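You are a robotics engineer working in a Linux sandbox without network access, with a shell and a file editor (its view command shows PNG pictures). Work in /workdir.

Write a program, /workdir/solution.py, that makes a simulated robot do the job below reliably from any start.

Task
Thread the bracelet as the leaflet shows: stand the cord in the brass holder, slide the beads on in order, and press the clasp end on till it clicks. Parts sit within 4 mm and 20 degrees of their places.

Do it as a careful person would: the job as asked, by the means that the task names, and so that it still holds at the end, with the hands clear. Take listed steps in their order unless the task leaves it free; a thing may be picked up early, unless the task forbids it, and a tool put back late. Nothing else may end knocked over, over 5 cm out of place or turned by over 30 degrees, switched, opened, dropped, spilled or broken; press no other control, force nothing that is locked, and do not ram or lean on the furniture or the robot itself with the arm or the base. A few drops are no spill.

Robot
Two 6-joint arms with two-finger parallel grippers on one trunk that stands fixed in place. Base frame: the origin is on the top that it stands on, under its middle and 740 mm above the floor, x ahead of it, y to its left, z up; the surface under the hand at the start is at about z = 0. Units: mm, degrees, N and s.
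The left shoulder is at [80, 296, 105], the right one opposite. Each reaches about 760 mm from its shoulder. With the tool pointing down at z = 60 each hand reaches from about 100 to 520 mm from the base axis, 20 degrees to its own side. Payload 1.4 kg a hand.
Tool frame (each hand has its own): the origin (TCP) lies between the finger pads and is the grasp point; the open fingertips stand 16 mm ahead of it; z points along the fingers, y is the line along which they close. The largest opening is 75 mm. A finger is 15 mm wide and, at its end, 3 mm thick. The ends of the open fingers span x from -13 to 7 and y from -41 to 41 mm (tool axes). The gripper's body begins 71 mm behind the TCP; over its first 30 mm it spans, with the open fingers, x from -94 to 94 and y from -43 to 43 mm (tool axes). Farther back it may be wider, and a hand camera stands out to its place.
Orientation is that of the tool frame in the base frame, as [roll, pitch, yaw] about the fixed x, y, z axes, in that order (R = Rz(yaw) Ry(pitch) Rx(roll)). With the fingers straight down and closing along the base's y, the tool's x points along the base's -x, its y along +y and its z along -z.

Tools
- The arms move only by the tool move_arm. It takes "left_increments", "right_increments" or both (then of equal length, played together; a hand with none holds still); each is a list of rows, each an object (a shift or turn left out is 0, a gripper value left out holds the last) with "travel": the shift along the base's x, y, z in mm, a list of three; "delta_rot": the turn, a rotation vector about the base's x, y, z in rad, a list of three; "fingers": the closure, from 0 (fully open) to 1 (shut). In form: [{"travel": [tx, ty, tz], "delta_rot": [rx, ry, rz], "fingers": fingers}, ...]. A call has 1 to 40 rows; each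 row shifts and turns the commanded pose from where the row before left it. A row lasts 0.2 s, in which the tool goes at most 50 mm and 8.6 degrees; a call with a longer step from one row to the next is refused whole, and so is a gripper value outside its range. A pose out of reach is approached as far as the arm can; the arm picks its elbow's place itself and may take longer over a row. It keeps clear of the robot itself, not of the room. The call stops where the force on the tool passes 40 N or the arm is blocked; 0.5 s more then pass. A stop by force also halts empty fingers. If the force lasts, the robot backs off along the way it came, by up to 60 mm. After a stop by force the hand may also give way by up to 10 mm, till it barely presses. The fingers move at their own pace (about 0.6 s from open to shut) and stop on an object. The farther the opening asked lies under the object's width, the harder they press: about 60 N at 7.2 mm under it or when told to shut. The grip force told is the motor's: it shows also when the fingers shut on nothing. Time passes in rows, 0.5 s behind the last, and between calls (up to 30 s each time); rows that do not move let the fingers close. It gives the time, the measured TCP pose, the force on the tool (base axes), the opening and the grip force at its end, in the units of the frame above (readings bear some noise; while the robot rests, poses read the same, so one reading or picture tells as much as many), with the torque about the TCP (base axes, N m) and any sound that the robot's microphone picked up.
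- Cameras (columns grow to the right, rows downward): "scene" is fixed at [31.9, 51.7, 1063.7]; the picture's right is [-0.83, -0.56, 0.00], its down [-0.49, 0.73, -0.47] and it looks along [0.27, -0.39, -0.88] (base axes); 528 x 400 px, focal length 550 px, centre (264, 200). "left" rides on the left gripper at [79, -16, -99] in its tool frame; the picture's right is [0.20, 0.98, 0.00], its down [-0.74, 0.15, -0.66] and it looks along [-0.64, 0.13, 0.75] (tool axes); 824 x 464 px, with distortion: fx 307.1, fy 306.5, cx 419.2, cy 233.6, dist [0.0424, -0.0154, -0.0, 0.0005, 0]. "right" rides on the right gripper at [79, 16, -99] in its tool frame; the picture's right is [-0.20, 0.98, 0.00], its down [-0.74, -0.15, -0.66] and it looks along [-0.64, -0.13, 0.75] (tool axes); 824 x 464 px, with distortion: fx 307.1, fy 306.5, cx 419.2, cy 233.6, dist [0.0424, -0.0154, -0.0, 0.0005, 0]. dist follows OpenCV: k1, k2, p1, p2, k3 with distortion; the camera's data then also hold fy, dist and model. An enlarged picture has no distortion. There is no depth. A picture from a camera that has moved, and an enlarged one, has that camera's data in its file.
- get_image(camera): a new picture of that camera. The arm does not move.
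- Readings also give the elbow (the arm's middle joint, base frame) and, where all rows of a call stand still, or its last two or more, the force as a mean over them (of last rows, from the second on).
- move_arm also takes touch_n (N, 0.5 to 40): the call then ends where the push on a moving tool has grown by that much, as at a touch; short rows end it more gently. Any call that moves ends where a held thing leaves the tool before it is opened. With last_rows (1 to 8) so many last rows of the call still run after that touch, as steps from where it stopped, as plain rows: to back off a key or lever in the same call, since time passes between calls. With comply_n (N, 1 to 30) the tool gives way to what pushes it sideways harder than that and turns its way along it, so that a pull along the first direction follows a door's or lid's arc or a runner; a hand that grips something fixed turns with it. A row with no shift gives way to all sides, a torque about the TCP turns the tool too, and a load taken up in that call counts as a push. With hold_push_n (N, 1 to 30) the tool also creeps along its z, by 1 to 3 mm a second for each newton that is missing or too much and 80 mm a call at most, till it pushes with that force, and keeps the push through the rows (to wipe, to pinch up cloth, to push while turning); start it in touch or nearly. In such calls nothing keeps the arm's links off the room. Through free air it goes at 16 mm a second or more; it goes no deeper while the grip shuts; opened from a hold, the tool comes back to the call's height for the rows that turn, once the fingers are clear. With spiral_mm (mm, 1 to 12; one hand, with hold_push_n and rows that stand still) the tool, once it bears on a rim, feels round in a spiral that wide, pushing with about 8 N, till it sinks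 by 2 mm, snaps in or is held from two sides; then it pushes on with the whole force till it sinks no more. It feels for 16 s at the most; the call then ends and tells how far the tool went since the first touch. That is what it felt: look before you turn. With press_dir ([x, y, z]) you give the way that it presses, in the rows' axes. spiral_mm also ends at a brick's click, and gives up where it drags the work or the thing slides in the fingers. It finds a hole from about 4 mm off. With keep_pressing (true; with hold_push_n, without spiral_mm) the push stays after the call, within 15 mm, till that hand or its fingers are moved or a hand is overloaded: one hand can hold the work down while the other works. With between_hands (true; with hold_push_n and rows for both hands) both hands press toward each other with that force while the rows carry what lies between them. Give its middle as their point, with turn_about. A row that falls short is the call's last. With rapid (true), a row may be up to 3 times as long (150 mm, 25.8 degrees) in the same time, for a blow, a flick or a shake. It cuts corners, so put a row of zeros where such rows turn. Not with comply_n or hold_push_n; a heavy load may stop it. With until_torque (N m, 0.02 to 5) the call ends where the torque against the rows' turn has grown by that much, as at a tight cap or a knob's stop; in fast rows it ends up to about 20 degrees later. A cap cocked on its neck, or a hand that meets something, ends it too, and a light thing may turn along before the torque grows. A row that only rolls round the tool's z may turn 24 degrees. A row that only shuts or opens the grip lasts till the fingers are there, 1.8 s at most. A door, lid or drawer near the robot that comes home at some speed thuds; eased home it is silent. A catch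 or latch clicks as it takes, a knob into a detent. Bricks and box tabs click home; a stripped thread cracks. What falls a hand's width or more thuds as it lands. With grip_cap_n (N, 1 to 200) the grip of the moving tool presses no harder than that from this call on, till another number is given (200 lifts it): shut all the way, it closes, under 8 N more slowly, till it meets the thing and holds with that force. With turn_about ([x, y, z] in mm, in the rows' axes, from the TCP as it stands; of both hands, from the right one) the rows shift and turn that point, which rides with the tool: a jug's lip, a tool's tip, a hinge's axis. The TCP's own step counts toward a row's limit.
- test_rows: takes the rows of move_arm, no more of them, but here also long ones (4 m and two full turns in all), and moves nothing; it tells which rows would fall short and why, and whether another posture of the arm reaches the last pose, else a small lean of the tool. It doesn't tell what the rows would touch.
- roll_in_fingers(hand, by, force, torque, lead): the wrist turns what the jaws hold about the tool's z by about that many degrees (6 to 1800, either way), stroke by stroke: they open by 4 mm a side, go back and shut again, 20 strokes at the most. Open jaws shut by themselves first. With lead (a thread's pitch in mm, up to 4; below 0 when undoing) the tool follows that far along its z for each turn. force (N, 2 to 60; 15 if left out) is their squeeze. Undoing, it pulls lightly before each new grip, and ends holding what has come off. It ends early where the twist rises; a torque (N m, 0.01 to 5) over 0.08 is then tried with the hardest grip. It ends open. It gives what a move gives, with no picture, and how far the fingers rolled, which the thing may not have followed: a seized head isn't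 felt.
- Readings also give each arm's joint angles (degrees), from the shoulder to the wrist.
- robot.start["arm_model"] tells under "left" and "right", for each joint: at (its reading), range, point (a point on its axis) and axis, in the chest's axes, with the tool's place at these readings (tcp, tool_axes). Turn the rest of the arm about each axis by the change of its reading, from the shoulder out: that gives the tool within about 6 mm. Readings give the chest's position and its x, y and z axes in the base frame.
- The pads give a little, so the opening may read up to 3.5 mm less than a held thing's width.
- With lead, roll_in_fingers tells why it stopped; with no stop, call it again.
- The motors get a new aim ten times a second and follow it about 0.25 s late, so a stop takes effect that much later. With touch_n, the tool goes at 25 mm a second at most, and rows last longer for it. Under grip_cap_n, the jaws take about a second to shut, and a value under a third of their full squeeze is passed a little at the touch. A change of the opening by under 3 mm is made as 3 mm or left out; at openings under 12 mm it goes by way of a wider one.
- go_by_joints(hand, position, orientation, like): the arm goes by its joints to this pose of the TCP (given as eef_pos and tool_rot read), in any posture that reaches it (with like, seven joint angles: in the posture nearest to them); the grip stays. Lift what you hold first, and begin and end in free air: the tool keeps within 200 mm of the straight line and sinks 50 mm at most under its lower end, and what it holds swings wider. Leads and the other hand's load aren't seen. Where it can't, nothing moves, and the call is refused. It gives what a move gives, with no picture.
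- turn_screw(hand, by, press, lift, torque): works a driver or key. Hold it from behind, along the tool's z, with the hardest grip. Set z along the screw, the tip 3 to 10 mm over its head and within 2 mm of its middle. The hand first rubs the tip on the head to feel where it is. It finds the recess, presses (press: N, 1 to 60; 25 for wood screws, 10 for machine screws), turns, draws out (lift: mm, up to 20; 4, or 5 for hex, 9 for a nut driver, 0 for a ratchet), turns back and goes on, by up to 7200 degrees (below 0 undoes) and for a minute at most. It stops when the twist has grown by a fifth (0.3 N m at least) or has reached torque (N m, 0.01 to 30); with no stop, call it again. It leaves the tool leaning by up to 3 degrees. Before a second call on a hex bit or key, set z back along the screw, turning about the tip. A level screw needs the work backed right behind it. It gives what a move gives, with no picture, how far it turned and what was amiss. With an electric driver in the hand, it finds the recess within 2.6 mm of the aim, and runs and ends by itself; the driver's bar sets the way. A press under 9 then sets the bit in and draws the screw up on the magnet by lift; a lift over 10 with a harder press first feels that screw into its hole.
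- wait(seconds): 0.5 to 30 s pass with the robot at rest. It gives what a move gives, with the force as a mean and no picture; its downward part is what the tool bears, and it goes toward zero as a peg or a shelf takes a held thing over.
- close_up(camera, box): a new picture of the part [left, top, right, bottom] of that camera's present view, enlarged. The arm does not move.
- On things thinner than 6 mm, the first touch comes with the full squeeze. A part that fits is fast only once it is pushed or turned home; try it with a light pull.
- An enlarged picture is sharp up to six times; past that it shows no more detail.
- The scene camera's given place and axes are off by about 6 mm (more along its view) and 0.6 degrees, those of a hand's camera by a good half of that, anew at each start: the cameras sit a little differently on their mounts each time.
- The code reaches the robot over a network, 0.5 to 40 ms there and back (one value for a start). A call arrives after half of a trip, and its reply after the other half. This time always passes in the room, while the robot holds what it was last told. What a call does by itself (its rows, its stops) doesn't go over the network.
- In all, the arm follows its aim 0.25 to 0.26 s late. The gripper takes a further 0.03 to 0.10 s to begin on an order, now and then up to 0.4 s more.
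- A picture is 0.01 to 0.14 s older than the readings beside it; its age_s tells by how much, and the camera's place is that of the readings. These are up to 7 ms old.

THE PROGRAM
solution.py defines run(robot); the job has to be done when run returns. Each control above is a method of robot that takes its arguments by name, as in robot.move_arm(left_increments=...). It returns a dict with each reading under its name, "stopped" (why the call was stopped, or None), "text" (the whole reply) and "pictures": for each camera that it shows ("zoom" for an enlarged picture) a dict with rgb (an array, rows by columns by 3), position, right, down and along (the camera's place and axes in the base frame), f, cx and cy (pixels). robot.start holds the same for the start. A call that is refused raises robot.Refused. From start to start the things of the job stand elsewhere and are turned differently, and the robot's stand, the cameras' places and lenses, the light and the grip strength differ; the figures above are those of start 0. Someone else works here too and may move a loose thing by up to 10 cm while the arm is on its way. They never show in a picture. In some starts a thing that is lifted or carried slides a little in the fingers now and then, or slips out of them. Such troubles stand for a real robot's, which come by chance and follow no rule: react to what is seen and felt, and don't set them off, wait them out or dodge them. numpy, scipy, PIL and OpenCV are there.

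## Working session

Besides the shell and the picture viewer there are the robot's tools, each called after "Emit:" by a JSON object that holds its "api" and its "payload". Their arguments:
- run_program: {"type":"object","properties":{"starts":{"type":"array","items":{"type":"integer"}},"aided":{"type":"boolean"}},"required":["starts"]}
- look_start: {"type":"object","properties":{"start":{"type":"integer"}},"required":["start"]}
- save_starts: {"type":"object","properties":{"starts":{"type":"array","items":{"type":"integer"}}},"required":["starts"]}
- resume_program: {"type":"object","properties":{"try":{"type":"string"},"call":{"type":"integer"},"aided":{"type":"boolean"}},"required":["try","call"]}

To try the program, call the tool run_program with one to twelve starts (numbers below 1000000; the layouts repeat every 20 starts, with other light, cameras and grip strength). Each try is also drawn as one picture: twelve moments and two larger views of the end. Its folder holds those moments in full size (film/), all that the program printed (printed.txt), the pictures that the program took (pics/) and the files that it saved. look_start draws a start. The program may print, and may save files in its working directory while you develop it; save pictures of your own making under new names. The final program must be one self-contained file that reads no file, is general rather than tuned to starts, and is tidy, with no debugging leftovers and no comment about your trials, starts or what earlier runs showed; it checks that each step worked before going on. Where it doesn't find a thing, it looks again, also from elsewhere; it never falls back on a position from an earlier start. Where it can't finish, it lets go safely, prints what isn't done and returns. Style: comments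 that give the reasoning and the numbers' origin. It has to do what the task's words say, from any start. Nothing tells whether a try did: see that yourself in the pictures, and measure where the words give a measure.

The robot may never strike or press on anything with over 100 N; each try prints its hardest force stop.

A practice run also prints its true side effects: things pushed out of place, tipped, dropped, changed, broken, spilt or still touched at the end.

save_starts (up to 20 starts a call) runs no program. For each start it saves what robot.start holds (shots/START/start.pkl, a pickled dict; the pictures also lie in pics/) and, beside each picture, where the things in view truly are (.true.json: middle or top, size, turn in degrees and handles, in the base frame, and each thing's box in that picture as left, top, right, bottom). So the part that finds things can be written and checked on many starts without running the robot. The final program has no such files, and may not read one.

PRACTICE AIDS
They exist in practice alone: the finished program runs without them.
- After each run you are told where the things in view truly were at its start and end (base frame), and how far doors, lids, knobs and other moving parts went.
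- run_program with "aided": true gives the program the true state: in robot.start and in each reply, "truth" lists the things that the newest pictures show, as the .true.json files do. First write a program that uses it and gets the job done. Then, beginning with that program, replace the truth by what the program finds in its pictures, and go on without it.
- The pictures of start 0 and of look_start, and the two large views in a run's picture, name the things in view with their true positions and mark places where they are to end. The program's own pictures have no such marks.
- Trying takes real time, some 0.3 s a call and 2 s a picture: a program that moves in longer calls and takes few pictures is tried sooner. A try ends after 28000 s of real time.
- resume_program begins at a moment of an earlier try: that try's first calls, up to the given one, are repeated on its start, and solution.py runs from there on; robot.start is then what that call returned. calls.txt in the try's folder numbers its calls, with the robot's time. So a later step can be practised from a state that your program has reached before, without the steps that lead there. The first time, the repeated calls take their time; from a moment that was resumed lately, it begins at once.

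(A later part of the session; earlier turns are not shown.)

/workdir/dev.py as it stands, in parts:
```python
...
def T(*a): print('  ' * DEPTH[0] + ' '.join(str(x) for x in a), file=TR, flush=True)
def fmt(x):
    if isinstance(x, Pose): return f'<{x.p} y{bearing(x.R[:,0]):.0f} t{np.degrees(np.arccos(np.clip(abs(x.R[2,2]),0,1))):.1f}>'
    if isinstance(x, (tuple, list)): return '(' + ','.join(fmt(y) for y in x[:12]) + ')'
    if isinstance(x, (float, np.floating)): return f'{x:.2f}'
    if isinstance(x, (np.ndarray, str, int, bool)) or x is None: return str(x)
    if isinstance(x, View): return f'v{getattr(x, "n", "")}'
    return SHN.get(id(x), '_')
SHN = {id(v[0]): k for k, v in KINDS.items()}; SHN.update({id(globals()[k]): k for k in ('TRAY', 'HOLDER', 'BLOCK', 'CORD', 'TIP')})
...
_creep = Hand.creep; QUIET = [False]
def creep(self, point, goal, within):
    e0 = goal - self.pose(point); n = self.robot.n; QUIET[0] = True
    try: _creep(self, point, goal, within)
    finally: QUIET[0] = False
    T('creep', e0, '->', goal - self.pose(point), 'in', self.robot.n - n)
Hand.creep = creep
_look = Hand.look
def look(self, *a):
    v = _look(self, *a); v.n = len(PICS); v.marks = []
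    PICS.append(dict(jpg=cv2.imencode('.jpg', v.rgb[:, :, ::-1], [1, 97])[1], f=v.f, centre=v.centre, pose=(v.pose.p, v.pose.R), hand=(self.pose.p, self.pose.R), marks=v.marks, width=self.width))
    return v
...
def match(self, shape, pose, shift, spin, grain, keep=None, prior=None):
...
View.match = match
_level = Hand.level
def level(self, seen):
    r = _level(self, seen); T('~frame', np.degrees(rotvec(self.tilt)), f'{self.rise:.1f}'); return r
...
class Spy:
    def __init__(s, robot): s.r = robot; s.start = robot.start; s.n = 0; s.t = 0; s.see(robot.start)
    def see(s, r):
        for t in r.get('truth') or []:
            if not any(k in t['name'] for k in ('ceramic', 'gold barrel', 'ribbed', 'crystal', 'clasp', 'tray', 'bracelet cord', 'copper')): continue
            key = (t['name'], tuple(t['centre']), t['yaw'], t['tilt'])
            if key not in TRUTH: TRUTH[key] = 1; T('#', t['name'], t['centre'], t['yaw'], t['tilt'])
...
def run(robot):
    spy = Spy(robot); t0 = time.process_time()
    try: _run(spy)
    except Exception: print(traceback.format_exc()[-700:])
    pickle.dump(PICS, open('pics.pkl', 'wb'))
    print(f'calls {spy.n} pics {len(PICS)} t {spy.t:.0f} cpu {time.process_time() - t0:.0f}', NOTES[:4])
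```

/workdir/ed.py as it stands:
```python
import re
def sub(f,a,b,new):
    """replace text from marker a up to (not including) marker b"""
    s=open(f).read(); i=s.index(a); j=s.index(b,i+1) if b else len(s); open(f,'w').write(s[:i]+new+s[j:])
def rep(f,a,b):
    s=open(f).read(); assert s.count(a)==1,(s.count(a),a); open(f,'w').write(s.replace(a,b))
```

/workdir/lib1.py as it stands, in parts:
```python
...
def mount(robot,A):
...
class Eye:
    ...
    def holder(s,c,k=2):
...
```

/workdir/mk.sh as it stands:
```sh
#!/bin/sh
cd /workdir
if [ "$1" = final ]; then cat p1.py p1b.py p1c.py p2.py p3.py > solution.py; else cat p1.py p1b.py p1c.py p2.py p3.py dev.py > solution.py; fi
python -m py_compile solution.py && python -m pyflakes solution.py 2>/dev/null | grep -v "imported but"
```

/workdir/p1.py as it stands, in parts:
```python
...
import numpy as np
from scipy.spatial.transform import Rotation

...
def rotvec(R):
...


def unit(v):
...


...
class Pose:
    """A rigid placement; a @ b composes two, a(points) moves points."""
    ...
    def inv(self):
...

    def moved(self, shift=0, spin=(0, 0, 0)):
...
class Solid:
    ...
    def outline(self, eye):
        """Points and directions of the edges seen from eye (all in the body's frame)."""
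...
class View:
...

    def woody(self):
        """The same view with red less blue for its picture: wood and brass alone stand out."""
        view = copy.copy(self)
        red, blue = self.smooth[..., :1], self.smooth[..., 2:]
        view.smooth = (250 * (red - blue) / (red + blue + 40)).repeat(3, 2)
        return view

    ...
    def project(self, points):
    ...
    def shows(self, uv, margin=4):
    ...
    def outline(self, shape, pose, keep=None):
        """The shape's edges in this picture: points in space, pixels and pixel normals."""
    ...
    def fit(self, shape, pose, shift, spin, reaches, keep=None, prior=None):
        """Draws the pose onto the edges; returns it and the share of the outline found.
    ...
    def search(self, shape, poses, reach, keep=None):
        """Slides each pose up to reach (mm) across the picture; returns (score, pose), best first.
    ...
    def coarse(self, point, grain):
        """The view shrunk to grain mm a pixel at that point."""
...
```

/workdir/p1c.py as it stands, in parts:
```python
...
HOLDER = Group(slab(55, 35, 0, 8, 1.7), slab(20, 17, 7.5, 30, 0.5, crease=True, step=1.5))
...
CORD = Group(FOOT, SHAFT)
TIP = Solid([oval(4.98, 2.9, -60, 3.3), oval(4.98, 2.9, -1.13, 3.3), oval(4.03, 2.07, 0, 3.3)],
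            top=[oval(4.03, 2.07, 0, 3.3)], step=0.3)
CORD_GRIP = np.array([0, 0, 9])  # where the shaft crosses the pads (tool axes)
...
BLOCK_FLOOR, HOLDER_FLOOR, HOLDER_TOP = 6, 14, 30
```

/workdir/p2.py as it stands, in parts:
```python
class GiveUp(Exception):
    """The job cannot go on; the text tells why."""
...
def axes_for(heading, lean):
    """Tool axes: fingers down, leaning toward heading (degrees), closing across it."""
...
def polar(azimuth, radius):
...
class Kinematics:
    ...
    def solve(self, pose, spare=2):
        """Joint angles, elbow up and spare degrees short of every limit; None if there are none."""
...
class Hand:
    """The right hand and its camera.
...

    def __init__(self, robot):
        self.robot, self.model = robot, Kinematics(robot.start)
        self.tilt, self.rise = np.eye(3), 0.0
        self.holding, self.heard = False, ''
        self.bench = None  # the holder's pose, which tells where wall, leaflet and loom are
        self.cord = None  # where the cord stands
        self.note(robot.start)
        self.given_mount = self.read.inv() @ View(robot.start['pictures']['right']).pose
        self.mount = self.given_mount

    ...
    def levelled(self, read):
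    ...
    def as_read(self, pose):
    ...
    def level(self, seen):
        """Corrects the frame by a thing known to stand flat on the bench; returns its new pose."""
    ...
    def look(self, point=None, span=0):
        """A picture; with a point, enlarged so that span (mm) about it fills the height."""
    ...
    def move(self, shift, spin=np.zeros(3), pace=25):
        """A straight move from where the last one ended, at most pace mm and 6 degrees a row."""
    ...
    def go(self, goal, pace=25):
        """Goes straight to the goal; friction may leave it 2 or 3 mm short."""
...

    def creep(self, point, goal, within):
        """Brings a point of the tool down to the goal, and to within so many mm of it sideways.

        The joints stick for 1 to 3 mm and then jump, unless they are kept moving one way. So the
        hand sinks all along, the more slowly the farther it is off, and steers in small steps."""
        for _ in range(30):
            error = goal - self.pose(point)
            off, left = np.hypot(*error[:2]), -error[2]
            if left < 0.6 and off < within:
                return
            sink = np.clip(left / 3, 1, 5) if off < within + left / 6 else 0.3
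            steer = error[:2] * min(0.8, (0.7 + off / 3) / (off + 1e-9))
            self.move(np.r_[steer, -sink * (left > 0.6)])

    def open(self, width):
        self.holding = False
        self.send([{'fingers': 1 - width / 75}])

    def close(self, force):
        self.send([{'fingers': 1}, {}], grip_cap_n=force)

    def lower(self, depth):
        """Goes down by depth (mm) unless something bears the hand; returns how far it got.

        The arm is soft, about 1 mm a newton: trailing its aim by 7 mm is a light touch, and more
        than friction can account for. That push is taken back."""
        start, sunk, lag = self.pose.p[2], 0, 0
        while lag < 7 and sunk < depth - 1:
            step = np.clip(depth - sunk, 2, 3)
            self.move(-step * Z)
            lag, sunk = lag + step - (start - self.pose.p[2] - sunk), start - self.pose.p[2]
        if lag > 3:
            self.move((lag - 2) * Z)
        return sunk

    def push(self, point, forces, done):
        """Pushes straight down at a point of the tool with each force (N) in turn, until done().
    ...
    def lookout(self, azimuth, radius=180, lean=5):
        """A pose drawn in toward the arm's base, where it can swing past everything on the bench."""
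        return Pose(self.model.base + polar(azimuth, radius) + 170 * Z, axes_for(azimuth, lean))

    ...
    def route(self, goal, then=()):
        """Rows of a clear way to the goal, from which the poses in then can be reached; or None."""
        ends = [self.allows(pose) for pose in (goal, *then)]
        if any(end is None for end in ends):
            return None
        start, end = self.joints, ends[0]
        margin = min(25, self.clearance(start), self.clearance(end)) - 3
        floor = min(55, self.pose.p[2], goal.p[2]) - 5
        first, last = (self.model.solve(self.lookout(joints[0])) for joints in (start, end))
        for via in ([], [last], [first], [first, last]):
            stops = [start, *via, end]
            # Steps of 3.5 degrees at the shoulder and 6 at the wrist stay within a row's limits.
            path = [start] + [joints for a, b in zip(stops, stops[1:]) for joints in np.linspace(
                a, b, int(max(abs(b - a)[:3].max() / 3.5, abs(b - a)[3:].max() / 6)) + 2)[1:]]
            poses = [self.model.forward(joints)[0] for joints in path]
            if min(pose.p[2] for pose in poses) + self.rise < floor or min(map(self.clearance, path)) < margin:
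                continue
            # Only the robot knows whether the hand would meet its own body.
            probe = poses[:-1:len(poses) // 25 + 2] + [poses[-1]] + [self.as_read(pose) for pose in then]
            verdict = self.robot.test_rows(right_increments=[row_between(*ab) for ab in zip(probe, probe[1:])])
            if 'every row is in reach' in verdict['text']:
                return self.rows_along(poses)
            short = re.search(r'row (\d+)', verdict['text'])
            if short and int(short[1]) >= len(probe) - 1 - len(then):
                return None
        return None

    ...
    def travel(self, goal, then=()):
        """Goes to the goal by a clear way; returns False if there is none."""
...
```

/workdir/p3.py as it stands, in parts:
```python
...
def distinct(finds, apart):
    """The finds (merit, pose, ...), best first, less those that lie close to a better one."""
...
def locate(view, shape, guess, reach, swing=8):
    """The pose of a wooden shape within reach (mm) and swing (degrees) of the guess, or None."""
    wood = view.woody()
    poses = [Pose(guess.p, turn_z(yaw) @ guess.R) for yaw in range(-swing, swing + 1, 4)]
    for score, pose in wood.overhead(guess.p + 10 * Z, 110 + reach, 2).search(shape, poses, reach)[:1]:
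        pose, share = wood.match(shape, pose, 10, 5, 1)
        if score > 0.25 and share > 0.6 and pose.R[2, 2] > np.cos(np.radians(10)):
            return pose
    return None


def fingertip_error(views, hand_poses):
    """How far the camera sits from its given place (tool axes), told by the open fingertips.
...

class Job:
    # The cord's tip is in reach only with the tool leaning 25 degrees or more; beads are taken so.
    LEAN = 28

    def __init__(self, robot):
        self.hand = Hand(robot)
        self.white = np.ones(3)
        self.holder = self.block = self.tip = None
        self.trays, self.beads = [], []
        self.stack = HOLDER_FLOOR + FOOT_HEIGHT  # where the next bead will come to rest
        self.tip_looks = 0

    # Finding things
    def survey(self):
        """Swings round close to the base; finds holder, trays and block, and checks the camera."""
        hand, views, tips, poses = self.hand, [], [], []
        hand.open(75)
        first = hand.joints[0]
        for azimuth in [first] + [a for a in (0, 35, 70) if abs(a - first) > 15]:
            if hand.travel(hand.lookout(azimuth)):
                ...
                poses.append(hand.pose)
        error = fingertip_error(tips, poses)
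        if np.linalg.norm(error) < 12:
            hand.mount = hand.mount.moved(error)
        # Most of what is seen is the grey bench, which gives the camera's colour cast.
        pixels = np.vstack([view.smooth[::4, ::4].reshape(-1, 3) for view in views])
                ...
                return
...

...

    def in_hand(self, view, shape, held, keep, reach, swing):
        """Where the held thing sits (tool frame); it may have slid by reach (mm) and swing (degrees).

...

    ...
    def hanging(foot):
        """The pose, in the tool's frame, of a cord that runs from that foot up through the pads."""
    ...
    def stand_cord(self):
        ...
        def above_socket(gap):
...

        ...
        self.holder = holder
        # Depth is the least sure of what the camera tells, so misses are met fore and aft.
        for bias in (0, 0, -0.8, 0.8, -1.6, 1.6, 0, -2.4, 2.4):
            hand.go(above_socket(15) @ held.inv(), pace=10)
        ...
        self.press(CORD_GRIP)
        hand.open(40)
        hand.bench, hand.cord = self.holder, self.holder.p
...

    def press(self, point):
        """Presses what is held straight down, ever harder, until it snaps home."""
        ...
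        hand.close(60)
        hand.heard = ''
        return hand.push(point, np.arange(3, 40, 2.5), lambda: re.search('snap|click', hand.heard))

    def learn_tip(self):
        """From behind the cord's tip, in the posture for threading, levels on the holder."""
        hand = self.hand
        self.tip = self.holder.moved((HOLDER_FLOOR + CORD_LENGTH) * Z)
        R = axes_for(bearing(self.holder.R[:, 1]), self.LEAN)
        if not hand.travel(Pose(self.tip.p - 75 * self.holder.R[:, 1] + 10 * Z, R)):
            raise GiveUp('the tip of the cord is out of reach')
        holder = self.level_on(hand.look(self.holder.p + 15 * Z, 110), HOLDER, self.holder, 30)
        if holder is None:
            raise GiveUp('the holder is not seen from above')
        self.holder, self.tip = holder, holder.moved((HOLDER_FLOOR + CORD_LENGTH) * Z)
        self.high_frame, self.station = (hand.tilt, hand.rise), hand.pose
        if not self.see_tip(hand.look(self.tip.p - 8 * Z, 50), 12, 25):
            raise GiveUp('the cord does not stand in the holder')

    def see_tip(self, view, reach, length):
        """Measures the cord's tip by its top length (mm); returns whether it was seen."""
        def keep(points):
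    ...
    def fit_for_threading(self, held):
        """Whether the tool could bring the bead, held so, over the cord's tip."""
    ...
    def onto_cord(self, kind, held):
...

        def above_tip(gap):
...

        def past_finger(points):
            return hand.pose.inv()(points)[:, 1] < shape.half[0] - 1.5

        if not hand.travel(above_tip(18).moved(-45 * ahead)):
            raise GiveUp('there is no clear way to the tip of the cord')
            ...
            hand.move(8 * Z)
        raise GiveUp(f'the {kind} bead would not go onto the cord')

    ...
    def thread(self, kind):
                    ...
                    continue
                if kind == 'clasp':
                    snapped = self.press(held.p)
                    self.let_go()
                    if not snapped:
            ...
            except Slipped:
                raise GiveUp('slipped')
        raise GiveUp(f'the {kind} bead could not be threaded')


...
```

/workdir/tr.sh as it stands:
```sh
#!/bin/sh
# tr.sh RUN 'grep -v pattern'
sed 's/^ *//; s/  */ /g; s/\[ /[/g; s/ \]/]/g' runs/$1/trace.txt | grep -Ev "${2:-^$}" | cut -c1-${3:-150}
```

View /workdir/my/a.png

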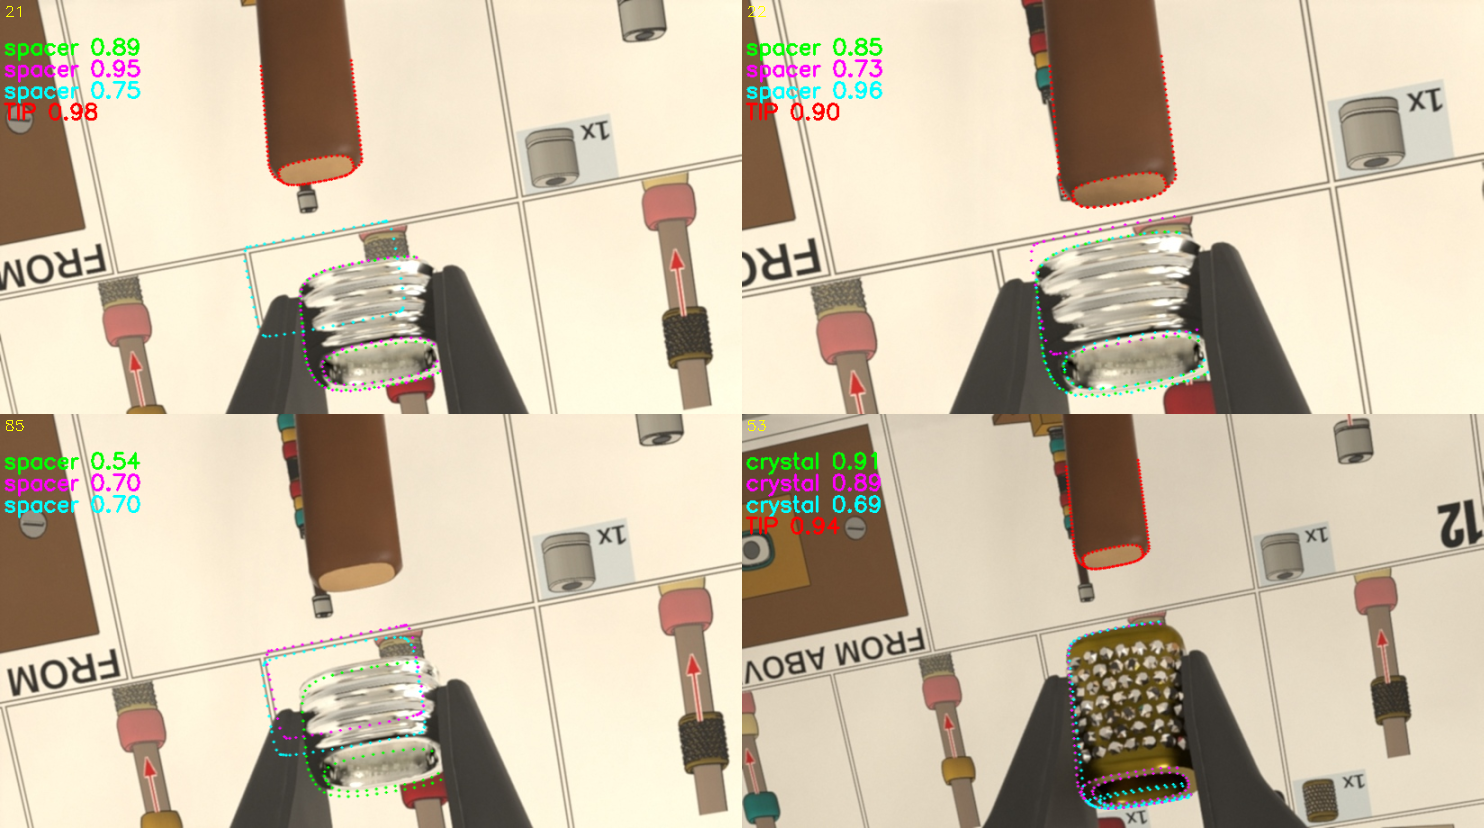

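```bash
cd /workdir
python - <<'E'
from ed import *
rep('p1.py','''    def woody(self):''','''    def within(self, frame):
        """The same view, with everything to be given in that frame."""
        view = copy.copy(self)
        view.pose = frame.inv() @ self.pose
        return view

    def woody(self):''')
sub('p2.py','    def creep(','    def open(','''    def creep(self, point, goal, within):
        """Brings a point of the tool down to the goal, and to within so many mm of it sideways.

        The joints stick for 1 to 3 mm and then jump, unless they are kept moving one way. So the
        hand sinks all along, the more slowly the farther it is off, and steers in small steps.
        Returns False if something is in the way."""
        aim = self.pose.p[2]
        for _ in range(30):
            error = goal - self.pose(point)
            off, left, lag = np.hypot(*error[:2]), -error[2], self.pose.p[2] - aim
            if lag > self.TOUCH:
                self.move((lag - 2) * Z)
                return False
            if left < 0.6 and off < within:
                break
            sink = (np.clip(left / 3, 1, 4) if off < within + left / 6 else 0.3) * (left > 0.6)
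            steer = error[:2] * min(0.8, (0.7 + off / 3) / (off + 1e-9))
            if not self.move(np.r_[steer, -sink]):
                return False
            aim -= sink
        return True

''')
rep('p2.py','''    def __init__(self, robot):
        self.robot, self.model''','''    # The arm is soft, about 1 mm a newton: trailing its aim by so many mm is a light touch, and
    # more than friction can account for.
    TOUCH = 7

    def __init__(self, robot):
        self.robot, self.model''')
sub('p2.py','    def lower(','        start, sunk, lag','''    def lower(self, depth):
        """Goes down by depth (mm), or to a light touch, which is taken back; returns how far it got."""
''')
rep('p2.py','while lag < 7 and','while lag < self.TOUCH and')
rep('p3.py','''class Job:
''','''class Aim:
    """How far ahead of a hole (mm) to aim. One camera tells depth only to about a millimetre,
    but errs much alike from look to look; so each hit and each miss teaches something."""

    OFFSETS = np.arange(-4, 4.1, 0.2)

    def __init__(self, play, expected):
        self.play, self.belief = play, np.exp(-0.5 * ((self.OFFSETS - expected) / 1.3) ** 2)

    def chance(self, offset):
        return 0.03 + 0.9 / (1 + ((self.OFFSETS - offset) / self.play) ** 4)

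    def best(self):
        return max(self.OFFSETS, key=lambda offset: self.belief @ self.chance(offset))

    def learn(self, offset, hit):
        self.belief *= self.chance(offset) if hit else 1 - self.chance(offset)
        if hit:
            # The next bead will sit a little differently in the fingers.
            self.belief = gaussian_filter1d(self.belief, 3)
        self.belief /= self.belief.sum()


class Job:
''')
rep('p1.py','from scipy.spatial','from scipy.ndimage import gaussian_filter1d\nfrom scipy.spatial')
rep('p3.py','''        self.tip_looks = 0
''','''        self.tip_looks, self.aim = 0, Aim(1.3, -1.0)
''')
sub('p3.py','    def in_hand(','    # The cord\n','''    def in_hand(self, view, shape, held):
        """Where a bead sits in the tool's frame; the pads leave it free only to slide and pivot on them."""
        def past_finger(points):
            return points[:, 1] < shape.half[0] - 1.5

        view, fits = view.within(self.hand.pose), []
        across = unit(np.cross(Y, held.p - view.pose.p))
        guesses = [held.moved(slide * across, Y * np.radians(pivot))
                   for slide in np.arange(-7, 7.1, 0.7) for pivot in range(-30, 31, 10)]
        ranked = view.coarse(held.p, 0.3).search(shape, guesses, 0.2, past_finger)
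        for _, guess in [(0, held)] + distinct(ranked, 1)[:3]:
            guess = Pose(guess.p * [1, 0, 1], guess.R)
            pose, share = view.match(shape, guess, (0.8, 0.3, 0.8), (0.7, 1.5, 0.7), 0.2, past_finger)
            # Of two poses that fit about as well, that nearer to the last known one is likelier.
            change = np.linalg.norm(pose.p - held.p) / 40 + np.linalg.norm(rotvec(pose.R @ held.R.T)) / 3
            fits.append((share - change, pose))
        return max(fits, key=lambda fit: fit[0])[1]

''')
sub('p3.py','        # Depth is the least sure of what the camera tells, so misses are met fore and aft.\n        for bias in (0, 0, -0.8','        hand.open(40)','''        aim, ahead, hand.heard = Aim(0.9, 0), self.holder.R[:, 1], ''
        for _ in range(10):
            hand.go(above_socket(15) @ held.inv(), pace=10)
            for gap in (7, 0.5):
                view = hand.look(self.holder.p + 35 * Z, 65)
                self.holder = hand.level(view.match(HOLDER, self.holder, 2.5, 0.4, 0.6)[0])
                view.pose = hand.pose @ hand.mount
                foot = view.coarse(self.holder.p, 0.4).search(CORD, [hand.pose @ held], 15, near_foot)[0][1]
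                held = self.hanging(hand.pose.inv()(view.match(CORD, foot, 0.5, 1, 0.2, near_foot)[0].p))
                hand.creep(held.p, above_socket(gap).p + aim.best() * ahead, 0.4 + gap / 20)
            offset = (hand.pose(held.p) - self.holder.p) @ ahead
            hand.lower(hand.pose(held.p)[2] - HOLDER_FLOOR - 1)
            if hand.pose(held.p)[2] < HOLDER_FLOOR + 6:
                break
            aim.learn(offset, False)
            hand.move(8 * Z)
        else:
            raise GiveUp('the cord would not go into the holder')
        if not self.press(CORD_GRIP):
            raise GiveUp('the foot of the cord did not snap into the holder')
''')
rep('p3.py','''        hand.heard = ''
        return hand.push(point, np.arange(3, 40, 2.5), lambda: re.search('snap|click', hand.heard))''','''        return hand.push(point, np.arange(3, 40, 2.5), lambda: bool(re.search('snap|click', hand.heard)))''')
sub('p3.py','''        def past_finger(points):
            return hand.pose.inv()''','        if not hand.travel(above_tip(18)','')
sub('p3.py','        # Depth is the least sure of what the camera tells, so misses are met fore and aft.\n        for bias in (0, -1.3','        raise GiveUp(f\'the {kind} bead would not go onto','''        hand.heard = ''
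        for _ in range(8):
            hand.go(above_tip(15))
            for gap, next_gap in ((15, 7), (7, 0.5)):
                view = hand.look(self.tip.p + (gap / 2 + shape.half[2] - 7) * Z, gap + 2 * shape.half[2] + 20)
                held = self.in_hand(view, shape, held)
                if not self.fit_for_threading(held):
                    return held, False
                if not self.see_tip(view, 10, 14):
                    raise GiveUp('the tip of the cord is not where it was')
                mouth = held(-shape.half[2] * Z)
                hand.creep(mouth, self.tip.p + next_gap * Z + self.aim.best() * ahead, 0.5 + next_gap / 20)
            offset = (hand.pose(mouth) - self.tip.p) @ ahead
            hand.lower(hand.pose(mouth)[2] - self.tip.p[2] + 8)
            on = hand.pose(mouth)[2] < self.tip.p[2] - 4
            self.aim.learn(offset, on)
            if on:
                return held, True
            hand.move(8 * Z)
''')
rep('p3.py','''                if kind == 'clasp':
                    snapped''','''                if kind == 'clasp':
                    hand.lower(8)
                    snapped''')
rep('p3.py',"raise GiveUp('slipped')","hand.look(); hand.robot.wait(seconds=1); hand.robot.get_image(camera='scene'); raise GiveUp('slipped')")
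rep('p3.py','''        if score > 0.25 and share > 0.6 and pose''','''        in_view = view.shows(view.project(pose(shape.outline(pose.inv()(view.pose.p))[0]))).mean()
        if score > 0.25 and share > 0.6 and in_view > 0.6 and pose''')
rep('p3.py','''        error = fingertip_error(tips, poses)
        if np.linalg.norm(error) < 12:
            hand.mount = hand.mount.moved(error)
''','''        if not views:
            raise GiveUp('the arm has no room to look round')
        error = fingertip_error(tips, poses)
        if np.linalg.norm(error) < 12 and hand.mount is hand.given_mount:
            hand.mount = hand.mount.moved(error)
''')
rep('p2.py',"return Pose(self.model.base + polar(azimuth, radius) + 170 * Z, axes_for(azimuth, lean))","return self.levelled(Pose(self.model.base + polar(azimuth, radius) + 170 * Z, axes_for(azimuth, lean)))")
rep('p2.py',"self.model.solve(self.lookout(joints[0]))","self.model.solve(self.as_read(self.lookout(joints[0])))")
# dev
rep('dev.py',"marks=v.marks, width=self.width))","marks=v.marks, width=self.width, truth=self.robot.truth, mount=(self.mount.p, self.mount.R)))")
rep('dev.py',"    def see(s, r):\n","    def see(s, r):\n        s.truth = [(t['name'], t['centre'], t['yaw'], t['tilt']) for t in r.get('truth') or []]\n")
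rep('dev.py',"    try: _creep(self, point, goal, within)\n","    try: r = _creep(self, point, goal, within)\n")
rep('dev.py',"'in', self.robot.n - n)\n","'in', self.robot.n - n, '' if r else 'BLOCKED'); return r\n")
rep('dev.py',"_level = Hand.level\n","""_ih = Job.in_hand
def ih(self, view, shape, held):
    r = _ih(self, view, shape, held); PICS[view.n].update(kind=SHN[id(shape)], prior=(held.p, held.R), held=(r.p, r.R), tip=(self.tip.p, self.tip.R)); return r
Job.in_hand = ih
_learn = Aim.learn
def learn(self, offset, hit):
    b = self.best(); _learn(self, offset, hit); T('AIM', f'{b:.1f} got {offset:.1f}', 'hit' if hit else 'MISS'); STATS.append(hit)
Aim.learn = learn
_level = Hand.level
""")
rep('dev.py',"cpu {time.process_time() - t0:.0f}', NOTES[:4])","cpu {time.process_time() - t0:.0f}', 'tries', ''.join('+' if h else '-' for h in STATS), NOTES[:4])")
rep('dev.py',"    if isinstance(x, (np.ndarray, str, int, bool))","    if isinstance(x, (np.ndarray, str, int, bool, np.bool_))")
E
./mk.sh
```

```text
(no output)
```

Emit:
{"api": "run_program", "payload": {"starts": [3,7,8,12,15,16], "aided": true}}

```text
start 3: the program ran to its end; ended at 607 s after 602 calls; force stops 0; side effects: none; picture: runs/016_start3/film.png
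truly, at the start (base frame, mm): silver ribbed spacer middle [271.0, -5.0, 9.0], turned -90.0 degrees; teal ceramic bead middle [266.0, -435.0, 11.0], turned -120.0 degrees; gold barrel bead middle [226.0, 2.0, 10.0], turned -119.0 degrees; red ceramic bead middle [310.0, -450.0, 11.0], turned -91.0 degrees; crystal barrel middle [212.0, -85.0, 14.0], turned -86.0 degrees; red ceramic bead middle [295.0, -352.0, 11.0], turned -112.0 degrees; gold barrel bead middle [257.0, -92.0, 10.0], turned -98.0 degrees; teal ceramic bead middle [324.0, -408.0, 11.0], turned -128.0 degrees; silver ribbed spacer middle [219.0, -41.0, 9.0], turned -82.0 degrees; brown bracelet cord middle [378.0, -75.0, 104.0], turned -85.0 degrees; silver clasp end middle [338.0, -367.0, 12.0], turned -109.0 degrees; oak spacer tube middle [425.0, 175.0, 60.0], turned -90.0 degrees; spring comb middle [367.0, 175.0, 60.0], turned -90.0 degrees; plain loom side middle [432.0, 380.0, 6.0], turned -90.0 degrees; bolted loom side middle [317.0, 380.0, 61.0], turned -90.0 degrees; oak parts rack middle [367.0, 175.0, 18.0], turned -90.0 degrees
truly, at the end (base frame, mm): silver ribbed spacer middle [378.0, -199.0, 140.0], turned -95.0 degrees; teal ceramic bead middle [377.0, -201.0, 48.0], turned -91.0 degrees; gold barrel bead middle [377.0, -199.0, 117.0], turned -90.0 degrees; red ceramic bead middle [377.0, -199.0, 72.0], turned -96.0 degrees; crystal barrel middle [377.0, -199.0, 89.0], turned -96.0 degrees; red ceramic bead middle [376.0, -200.0, 105.0], turned -89.0 degrees; gold barrel bead middle [377.0, -201.0, 60.0], turned -91.0 degrees; teal ceramic bead middle [376.0, -200.0, 129.0], turned -91.0 degrees; silver ribbed spacer middle [377.0, -201.0, 38.0], turned -92.0 degrees;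 brown bracelet cord middle [377.0, -200.0, 112.0], turned -90.0 degrees; silver clasp end middle [377.0, -200.0, 207.0], turned -90.0 degrees; oak spacer tube middle [425.0, 175.0, 60.0], turned -90.0 degrees; spring comb middle [367.0, 175.0, 60.0], turned -90.0 degrees; plain loom side middle [432.0, 380.0, 6.0], turned -90.0 degrees; bolted loom side middle [317.0, 380.0, 61.0], turned -90.0 degrees; oak parts rack middle [367.0, 175.0, 18.0], turned -90.0 degrees
The bracelet is threaded and its clasp end has clicked.
calls 602 pics 86 t 607 cpu 27 tries ++++++++++ []

start 7: the program ran to its end; ended at 585 s after 594 calls; force stops 0; side effects: none; picture: runs/016_start7/film.png
truly, at the start (base frame, mm): silver ribbed spacer middle [289.0, -12.0, 9.0], turned -71.0 degrees; teal ceramic bead middle [236.0, -360.0, 11.0], turned -136.0 degrees; gold barrel bead middle [244.0, -21.0, 10.0], turned -100.0 degrees; red ceramic bead middle [274.0, -387.0, 11.0], turned -107.0 degrees; crystal barrel middle [260.0, -107.0, 14.0], turned -67.0 degrees; red ceramic bead middle [287.0, -288.0, 11.0], turned -128.0 degrees; gold barrel bead middle [305.0, -99.0, 10.0], turned -79.0 degrees; teal ceramic bead middle [299.0, -351.0, 11.0], turned -144.0 degrees; brown bracelet cord middle [406.0, -61.0, 104.0], turned -91.0 degrees; silver clasp end middle [325.0, -315.0, 12.0], turned -125.0 degrees; oak spacer tube middle [425.0, 175.0, 60.0], turned -90.0 degrees; spring comb middle [367.0, 175.0, 60.0], turned -90.0 degrees; plain loom side middle [432.0, 380.0, 6.0], turned -90.0 degrees; bolted loom side middle [317.0, 380.0, 61.0], turned -90.0 degrees; warp roller middle [309.0, 175.0, 72.0], turned -90.0 degrees; oak parts rack middle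 [367.0, 175.0, 18.0], turned -90.0 degrees
truly, at the end (base frame, mm): silver ribbed spacer middle [377.0, -199.0, 38.0], turned -101.0 degrees; teal ceramic bead middle [376.0, -201.0, 48.0], turned -98.0 degrees; gold barrel bead middle [376.0, -200.0, 117.0], turned -90.0 degrees; red ceramic bead middle [377.0, -200.0, 72.0], turned -76.0 degrees; crystal barrel middle [378.0, -200.0, 89.0], turned -89.0 degrees; red ceramic bead middle [378.0, -200.0, 105.0], turned -85.0 degrees; gold barrel bead middle [377.0, -201.0, 60.0], turned -91.0 degrees; teal ceramic bead middle [377.0, -199.0, 129.0], turned -93.0 degrees; silver ribbed spacer middle [377.0, -199.0, 140.0], turned -88.0 degrees; brown bracelet cord middle [377.0, -200.0, 112.0], turned -90.0 degrees; silver clasp end middle [377.0, -200.0, 207.0], turned -90.0 degrees; oak spacer tube middle [425.0, 175.0, 60.0], turned -90.0 degrees; spring comb middle [367.0, 175.0, 60.0], turned -90.0 degrees; plain loom side middle [432.0, 380.0, 6.0], turned -90.0 degrees; bolted loom side middle [317.0, 380.0, 61.0], turned -90.0 degrees; warp roller middle [309.0, 175.0, 72.0], turned -90.0 degrees
The bracelet is threaded and its clasp end has clicked.
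calls 594 pics 86 t 585 cpu 28 tries ++++++++++ []

start 8: the program ran to its end; ended at 807 s after 755 calls; force stops 0; side effects: none; picture: runs/016_start8/film.png
truly, at the start (base frame, mm): teal ceramic bead middle [237.0, -391.0, 11.0], turned -123.0 degrees; gold barrel bead middle [273.0, 27.0, 10.0], turned -112.0 degrees; red ceramic bead middle [280.0, -408.0, 11.0], turned -94.0 degrees; crystal barrel middle [269.0, -61.0, 14.0], turned -79.0 degrees; red ceramic bead middle [270.0, -310.0, 11.0], turned -115.0 degrees; gold barrel bead middle [315.0, -63.0, 10.0], turned -91.0 degrees; teal ceramic bead middle [297.0, -368.0, 11.0], turned -131.0 degrees; brown bracelet cord middle [472.0, -121.0, 104.0], turned -76.0 degrees; silver clasp end middle [313.0, -327.0, 12.0], turned -112.0 degrees; plain loom side middle [432.0, 380.0, 6.0], turned -90.0 degrees; oak spacer tube middle [425.0, 175.0, 60.0], turned -90.0 degrees; spring comb middle [367.0, 175.0, 60.0], turned -90.0 degrees; bolted loom side middle [317.0, 380.0, 61.0], turned -90.0 degrees; warp roller middle [309.0, 175.0, 72.0], turned -90.0 degrees; oak parts rack middle [367.0, 175.0, 18.0], turned -90.0 degrees; ceramic bead tray middle [275.0, -359.0, 7.0], turned -112.0 degrees
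truly, at the end (base frame, mm): teal ceramic bead middle [362.0, -424.0, 7.0], turned -111.0 degrees; red ceramic bead middle [378.0, -200.0, 105.0], turned -92.0 degrees; crystal barrel middle [376.0, -200.0, 89.0], turned -92.0 degrees; red ceramic bead middle [377.0, -201.0, 72.0], turned -90.0 degrees; gold barrel bead middle [378.0, -200.0, 60.0], turned -89.0 degrees; teal ceramic bead middle [378.0, -200.0, 48.0], turned -89.0 degrees; brown bracelet cord middle [377.0, -200.0, 112.0], turned -91.0 degrees; silver clasp end middle [314.0, -326.0, 12.0], turned -112.0 degrees; plain loom side middle [432.0, 380.0, 6.0], turned -90.0 degrees; oak spacer tube middle [425.0, 175.0, 60.0], turned -90.0 degrees; spring comb middle [367.0, 175.0, 60.0], turned -90.0 degrees; bolted loom side middle [317.0, 380.0, 61.0], turned -90.0 degrees; warp roller middle [309.0, 175.0, 72.0], turned -90.0 degrees; oak parts rack middle [367.0, 175.0, 18.0], turned -90.0 degrees; ceramic bead tray middle [276.0, -358.0, 7.0], turned -112.0 degrees; blue ceramic bead middle [254.0, -350.0, 11.0], turned -119.0 degrees
Stopped, as the teal bead could not be gripped. Not done: put on the teal; put on the spacer; put on the clasp
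calls 755 pics 140 t 807 cpu 99 tries +++++++ []

start 12: the program ran to its end; ended at 41 s after 24 calls; force stops 0; side effects: none; picture: runs/016_start12/film.png
truly, at the start (base frame, mm): silver ribbed spacer middle [229.0, 75.0, 9.0], turned -50.0 degrees; teal ceramic bead middle [251.0, -250.0, 11.0], turned -98.0 degrees; gold barrel bead middle [189.0, 51.0, 10.0], turned -79.0 degrees; red ceramic bead middle [297.0, -248.0, 11.0], turned -69.0 degrees; crystal barrel middle [235.0, -24.0, 14.0], turned -46.0 degrees; red ceramic bead middle [246.0, -163.0, 11.0], turned -90.0 degrees; gold barrel bead middle [274.0, -1.0, 10.0], turned -58.0 degrees; teal ceramic bead middle [294.0, -204.0, 11.0], turned -106.0 degrees; silver ribbed spacer middle [212.0, 13.0, 9.0], turned -42.0 degrees; brown bracelet cord middle [388.0, 75.0, 104.0], turned -90.0 degrees; silver clasp end middle [292.0, -160.0, 12.0], turned -87.0 degrees; oak spacer tube middle [425.0, 275.0, 60.0], turned -90.0 degrees; spring comb middle [367.0, 275.0, 60.0], turned -90.0 degrees; warp roller middle [309.0, 275.0, 72.0], turned -90.0 degrees; oak parts rack middle [367.0, 275.0, 18.0], turned -90.0 degrees; red roller knob middle [367.0, 202.0, 10.0], turned -90.0 degrees
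truly, at the end (base frame, mm): silver ribbed spacer middle [229.0, 75.0, 9.0], turned -50.0 degrees; teal ceramic bead middle [251.0, -250.0, 11.0], turned -98.0 degrees; gold barrel bead middle [189.0, 51.0, 10.0], turned -79.0 degrees; red ceramic bead middle [297.0, -248.0, 11.0], turned -69.0 degrees; crystal barrel middle [235.0, -24.0, 14.0], turned -46.0 degrees; red ceramic bead middle [246.0, -163.0, 11.0], turned -90.0 degrees; gold barrel bead middle [274.0, -1.0, 10.0], turned -58.0 degrees; teal ceramic bead middle [294.0, -204.0, 11.0], turned -106.0 degrees; silver ribbed spacer middle [212.0, 13.0, 9.0], turned -42.0 degrees; brown bracelet cord middle [388.0, 75.0, 104.0], turned -90.0 degrees; silver clasp end middle [292.0, -160.0, 12.0], turned -87.0 degrees; oak spacer tube middle [425.0, 275.0, 60.0], turned -90.0 degrees; spring comb middle [367.0, 275.0, 60.0], turned -90.0 degrees; warp roller middle [309.0, 275.0, 72.0], turned -90.0 degrees; oak parts rack middle [367.0, 275.0, 18.0], turned -90.0 degrees; red roller knob middle [367.0, 202.0, 10.0], turned -90.0 degrees
Stopped, as the cord is out of reach. Not done: stand the cord in the holder; put on the spacer; put on the teal; put on the gold; put on the red; put on the crystal; put on the red; put on the gold; put on the teal; put on the spacer; put on the clasp
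calls 24 pics 9 t 42 cpu 24 tries  []

start 15: the program ran to its end; ended at 486 s after 489 calls; force stops 0; side effects: none; picture: runs/016_start15/film.png
truly, at the start (base frame, mm): silver ribbed spacer middle [189.0, -52.0, 9.0], turned -44.0 degrees; teal ceramic bead middle [403.0, -473.0, 11.0], turned -80.0 degrees; gold barrel bead middle [153.0, -80.0, 10.0], turned -73.0 degrees; red ceramic bead middle [446.0, -456.0, 11.0], turned -51.0 degrees; crystal barrel middle [206.0, -150.0, 14.0], turned -40.0 degrees; red ceramic bead middle [372.0, -391.0, 11.0], turned -72.0 degrees; gold barrel bead middle [243.0, -122.0, 10.0], turned -52.0 degrees; teal ceramic bead middle [430.0, -415.0, 11.0], turned -88.0 degrees; silver ribbed spacer middle [179.0, -115.0, 9.0], turned -36.0 degrees; brown bracelet cord middle [430.0, -92.0, 104.0], turned -80.0 degrees; silver clasp end middle [415.0, -374.0, 12.0], turned -69.0 degrees; oak spacer tube middle [425.0, 175.0, 60.0], turned -90.0 degrees; spring comb middle [367.0, 175.0, 60.0], turned -90.0 degrees; plain loom side middle [432.0, 380.0, 6.0], turned -90.0 degrees; bolted loom side middle [317.0, 380.0, 61.0], turned -90.0 degrees; warp roller middle [309.0, 175.0, 72.0], turned -90.0 degrees
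truly, at the end (base frame, mm): silver ribbed spacer middle [189.0, -53.0, 9.0], turned -44.0 degrees; teal ceramic bead middle [404.0, -473.0, 11.0], turned -80.0 degrees; gold barrel bead middle [377.0, -201.0, 60.0], turned -89.0 degrees; red ceramic bead middle [446.0, -456.0, 11.0], turned -51.0 degrees; crystal barrel middle [376.0, -200.0, 89.0], turned -86.0 degrees; red ceramic bead middle [377.0, -201.0, 72.0], turned -90.0 degrees; teal ceramic bead middle [376.0, -200.0, 48.0], turned -85.0 degrees; silver ribbed spacer middle [376.0, -200.0, 38.0], turned -90.0 degrees; brown bracelet cord middle [377.0, -200.0, 112.0], turned -91.0 degrees; silver clasp end middle [415.0, -374.0, 12.0], turned -69.0 degrees; oak spacer tube middle [425.0, 175.0, 60.0], turned -90.0 degrees; spring comb middle [367.0, 175.0, 60.0], turned -90.0 degrees; plain loom side middle [432.0, 380.0, 6.0], turned -90.0 degrees; bolted loom side middle [317.0, 380.0, 61.0], turned -90.0 degrees; warp roller middle [309.0, 175.0, 72.0], turned -90.0 degrees; oak parts rack middle [367.0, 175.0, 18.0], turned -90.0 degrees
Stopped, as the red bead is out of reach. Not done: put on the red; put on the gold; put on the teal; put on the spacer; put on the clasp
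calls 489 pics 83 t 486 cpu 41 tries +++++ []

start 16: the program ran to its end; ended at 252 s after 265 calls; force stops 0; side effects: thread cord is still touched; picture: runs/016_start16/film.png
truly, at the start (base frame, mm): silver ribbed spacer middle [230.0, 124.0, 9.0], turned -64.0 degrees; teal ceramic bead middle [323.0, -344.0, 11.0], turned -87.0 degrees; gold barrel bead middle [186.0, 111.0, 10.0], turned -93.0 degrees; red ceramic bead middle [367.0, -333.0, 11.0], turned -58.0 degrees; crystal barrel middle [212.0, 26.0, 14.0], turned -60.0 degrees; red ceramic bead middle [301.0, -259.0, 11.0], turned -79.0 degrees; gold barrel bead middle [256.0, 40.0, 10.0], turned -72.0 degrees; teal ceramic bead middle [356.0, -290.0, 11.0], turned -95.0 degrees; silver ribbed spacer middle [199.0, 69.0, 9.0], turned -56.0 degrees; brown bracelet cord middle [356.0, 22.0, 104.0], turned -75.0 degrees; silver clasp end middle [346.0, -248.0, 12.0], turned -76.0 degrees; oak spacer tube middle [325.0, 275.0, 60.0], turned -90.0 degrees; ceramic bead tray middle [334.0, -296.0, 7.0], turned -76.0 degrees; blue ceramic bead middle [312.0, -301.0, 11.0], turned -83.0 degrees; spring comb middle [267.0, 275.0, 60.0], turned -90.0 degrees; black ratchet disc middle [332.0, 202.0, 5.0], turned -90.0 degrees
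truly, at the end (base frame, mm): silver ribbed spacer middle [230.0, 124.0, 9.0], turned -64.0 degrees; teal ceramic bead middle [323.0, -344.0, 11.0], turned -87.0 degrees; gold barrel bead middle [186.0, 111.0, 10.0], turned -93.0 degrees; red ceramic bead middle [367.0, -333.0, 11.0], turned -58.0 degrees; crystal barrel middle [212.0, 26.0, 14.0], turned -60.0 degrees; red ceramic bead middle [301.0, -259.0, 11.0], turned -79.0 degrees; gold barrel bead middle [256.0, 40.0, 10.0], turned -72.0 degrees; teal ceramic bead middle [356.0, -290.0, 11.0], turned -95.0 degrees; silver ribbed spacer middle [199.0, 69.0, 9.0], turned -56.0 degrees; brown bracelet cord middle [273.0, -93.0, 133.0], turned -87.0 degrees; silver clasp end middle [346.0, -248.0, 12.0], turned -76.0 degrees; oak spacer tube middle [325.0, 275.0, 60.0], turned -90.0 degrees; spring comb middle [267.0, 275.0, 60.0], turned -90.0 degrees; black ratchet disc middle [332.0, 202.0, 5.0], turned -90.0 degrees; oak parts rack middle [267.0, 275.0, 18.0], turned -90.0 degrees; warp roller middle [209.0, 275.0, 72.0], turned -90.0 degrees
Stopped, as the cord would not go into the holder. Not done: stand the cord in the holder; put on the spacer; put on the teal; put on the gold; put on the red; put on the crystal; put on the red; put on the gold; put on the teal; put on the spacer; put on the clasp
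calls 265 pics 33 t 252 cpu 17 tries ---------- []
```

```bash
cd /workdir; ./tr.sh 016_start16 '^\.|^go|^~frame|^# [^b]' 125 | sed -n '8,75p'; echo; ./tr.sh 016_start12 '^\.|^go|^~frame|^# [^b]' 125 | tail -12
```

```text
scan([203.8 74.1 -0.])
travel(<[153.2 -57.3 170.] y-111 t15.0>) = True
level_on(v6,TRAY,<[203.8 74.1 -0.] y-68 t0.0>,35) = <[227.5 112.5 -0.] y-68 t0.0>
scan([336. -298.1 0.])
travel(<[319.9 -298.2 181.7] y-180 t1.7>) = True
level_on(v7,TRAY,<[336. -298.1 0.] y-71 t0.0>,35) = <[336.9 -320.9 0.] y-70 t0.0>
stand_cord()
take_cord()
travel(<[253. -15.1 152.7] y-158 t15.0>) = True
level_on(v8,BLOCK,<[324.5 14.3 -0.] y-68 t0.0>,60,16) = <[351.7 36.9 0.] y-71 t0.0>
level_on(v9,BLOCK,<[351.7 36.9 0.] y-71 t0.0>,20,16) = <[355.1 29. 0.] y-70 t0.0>
level_on(v10,BLOCK,<[355.1 29. 0.] y-70 t0.0>,8,16) = <[355.6 26.4 0.] y-70 t0.0>
creep [-1.9 -1.7 -6.9] -> [0.5 0.4 1.1] in 5 
# brown bracelet cord [355.0, 21.0, 104.0] -75.0 0
level_on(v11,BLOCK,<[355.6 26.4 0.] y-70 t0.0>,6) = <[354.7 26.3 0.] y-70 t0.0>
= <[33.8 0.9 134.7] y-90 t15.1>
# brown bracelet cord [225.0, -114.0, 142.0] -88.0 2
level_on(v12,HOLDER,<[264. -105.6 -0.] y-85 t0.0>,50) = <[276.4 -91.5 -0.] y-85 t0.0>
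# brown bracelet cord [274.0, -98.0, 142.0] -88.0 2
~ CORD 0.69 <[276. -95.4 45.3] y-84 t0.9> d [0.5 -0. -0.5]
creep [0.7 4.6 -8.3] -> [-0.3 -0.6 -0.5] in 6 
# brown bracelet cord [276.0, -94.0, 134.0] -88.0 1
~ CORD 0.70 <[276.8 -89.9 37.2] y-84 t1.3> d [0.3 -0.1 -0.6]
creep [-0.4 -0.5 -6.7] -> [0.1 -0.1 0.4] in 8 
lower(15.08) = 0.10
AIM 0.0 got -0.1 MISS
# brown bracelet cord [275.0, -94.0, 142.0] -88.0 1
~ CORD 0.70 <[276.2 -90.6 44.9] y-84 t0.6> d [0.2 0. -0.5]
creep [2. -0.2 -7.9] -> [0.1 0.3 -0.4] in 5 
# brown bracelet cord [277.0, -94.0, 136.0] -88.0 0
~ CORD 0.74 <[277.8 -90.8 37.7] y-84 t0.3> d [0.2 -0. -0.4]
creep [0.6 0.1 -7.2] -> [0. -0.3 0.1] in 7 
lower(15.42) = 1.60
AIM 1.4 got 1.4 MISS
# brown bracelet cord [276.0, -95.0, 145.0] -88.0 0
~ CORD 0.71 <[276.7 -90.8 46.8] y-84 t0.1> d [0.1 -0. -0.3]
creep [-1. -0.4 -9.8] -> [0. 0.4 -0.4] in 7 
# brown bracelet cord [276.0, -95.0, 136.0] -88.0 0
~ CORD 0.76 <[275.7 -91.2 37.4] y-84 t0.5> d [0.1 0. -0.2]
creep [-0.3 0. -6.9] -> [0.3 -0.2 -0.] in 7 
lower(15.54) = 2.20
AIM -1.4 got -1.7 MISS
~ CORD 0.72 <[276.8 -91. 46.5] y-84 t0.1> d [0. -0. -0.1]
creep [-0. 0.3 -9.5] -> [-0. 0.5 0.3] in 5 
# brown bracelet cord [276.0, -94.0, 135.0] -88.0 0
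~ CORD 0.77 <[276.3 -91.1 36.8] y-84 t0.5> d [0.1 0. -0.2]
creep [0.3 1. -6.3] -> [0.2 -0.2 0.6] in 8 
lower(14.93) = 1.40
AIM -0.2 got -0.4 MISS
# brown bracelet cord [276.0, -94.0, 145.0] -88.0 0
~ CORD 0.78 <[275.5 -89.6 45.9] y-84 t0.3> d [0. 0. -0.1]
creep [3.2 0.1 -8.9] -> [0.6 0.5 0.4] in 7 
# brown bracelet cord [278.0, -94.0, 136.0] -88.0 0
~ CORD 0.74 <[277.7 -90. 36.8] y-84 t0.7> d [0. 0. -0.1]
creep [1.4 -0.2 -6.3] -> [0. -0.4 1.] in 9 
lower(14.54) = 1.80
AIM 2.4 got 2.4 MISS
# brown bracelet cord [276.0, -96.0, 144.0] -88.0 0
~ CORD 0.77 <[276.1 -91.2 45.6] y-84 t0.3> d [-0. 0. -0.]
creep [-2.5 0.2 -8.6] -> [-0.2 -0.1 1.5] in 10 
# brown bracelet cord [274.0, -94.0, 135.0] -88.0 0
~ CORD 0.76 <[273.6 -91.1 35.8] y-84 t0.9> d [-0. -0. -0.]
creep [0.6 0.7 -5.3] -> [0.2 -0.2 -0.1] in 9 
lower(15.57) = 2.60
AIM -2.6 got -2.8 MISS
# brown bracelet cord [275.0, -94.0, 144.0] -88.0 0
~ CORD 0.74 <[275.4 -90.4 45.1] y-84 t0.4> d [-0. 0. -0.]
creep [2.4 0.2 -8.1] -> [0.3 0.2 -0.] in 5 

travel(<[207.3 -196.8 170.] y-145 t5.0>) = True
travel(<[121.5 -130.9 170.] y-110 t5.0>) = True
fingertip_error((v1,v3,v5),(<[241.6 -297.9 171.7] y-180 t5.2>,<[204.9 -197.1 170.] y-145 t4.8>,<[122.8 -130.9 169.3] y-110 t4
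travel(<[251.2 -241.5 170.] y-163 t15.0>) = True
scan([216.1 33.1 -0.])
travel(<[170.3 -64.6 170.] y-115 t15.0>) = True
level_on(v7,TRAY,<[216.1 33.1 -0.] y-57 t0.0>,35) = <[225.5 28. 0.] y-56 t0.0>
scan([265.3 -196.3 -0.])
travel(<[256.3 -200.9 168.] y-153 t1.7>) = True
level_on(v8,TRAY,<[265.3 -196.3 -0.] y-85 t0.0>,35) = <[268.4 -204.5 -0.] y-85 t0.0>
stand_cord()
take_cord()
```

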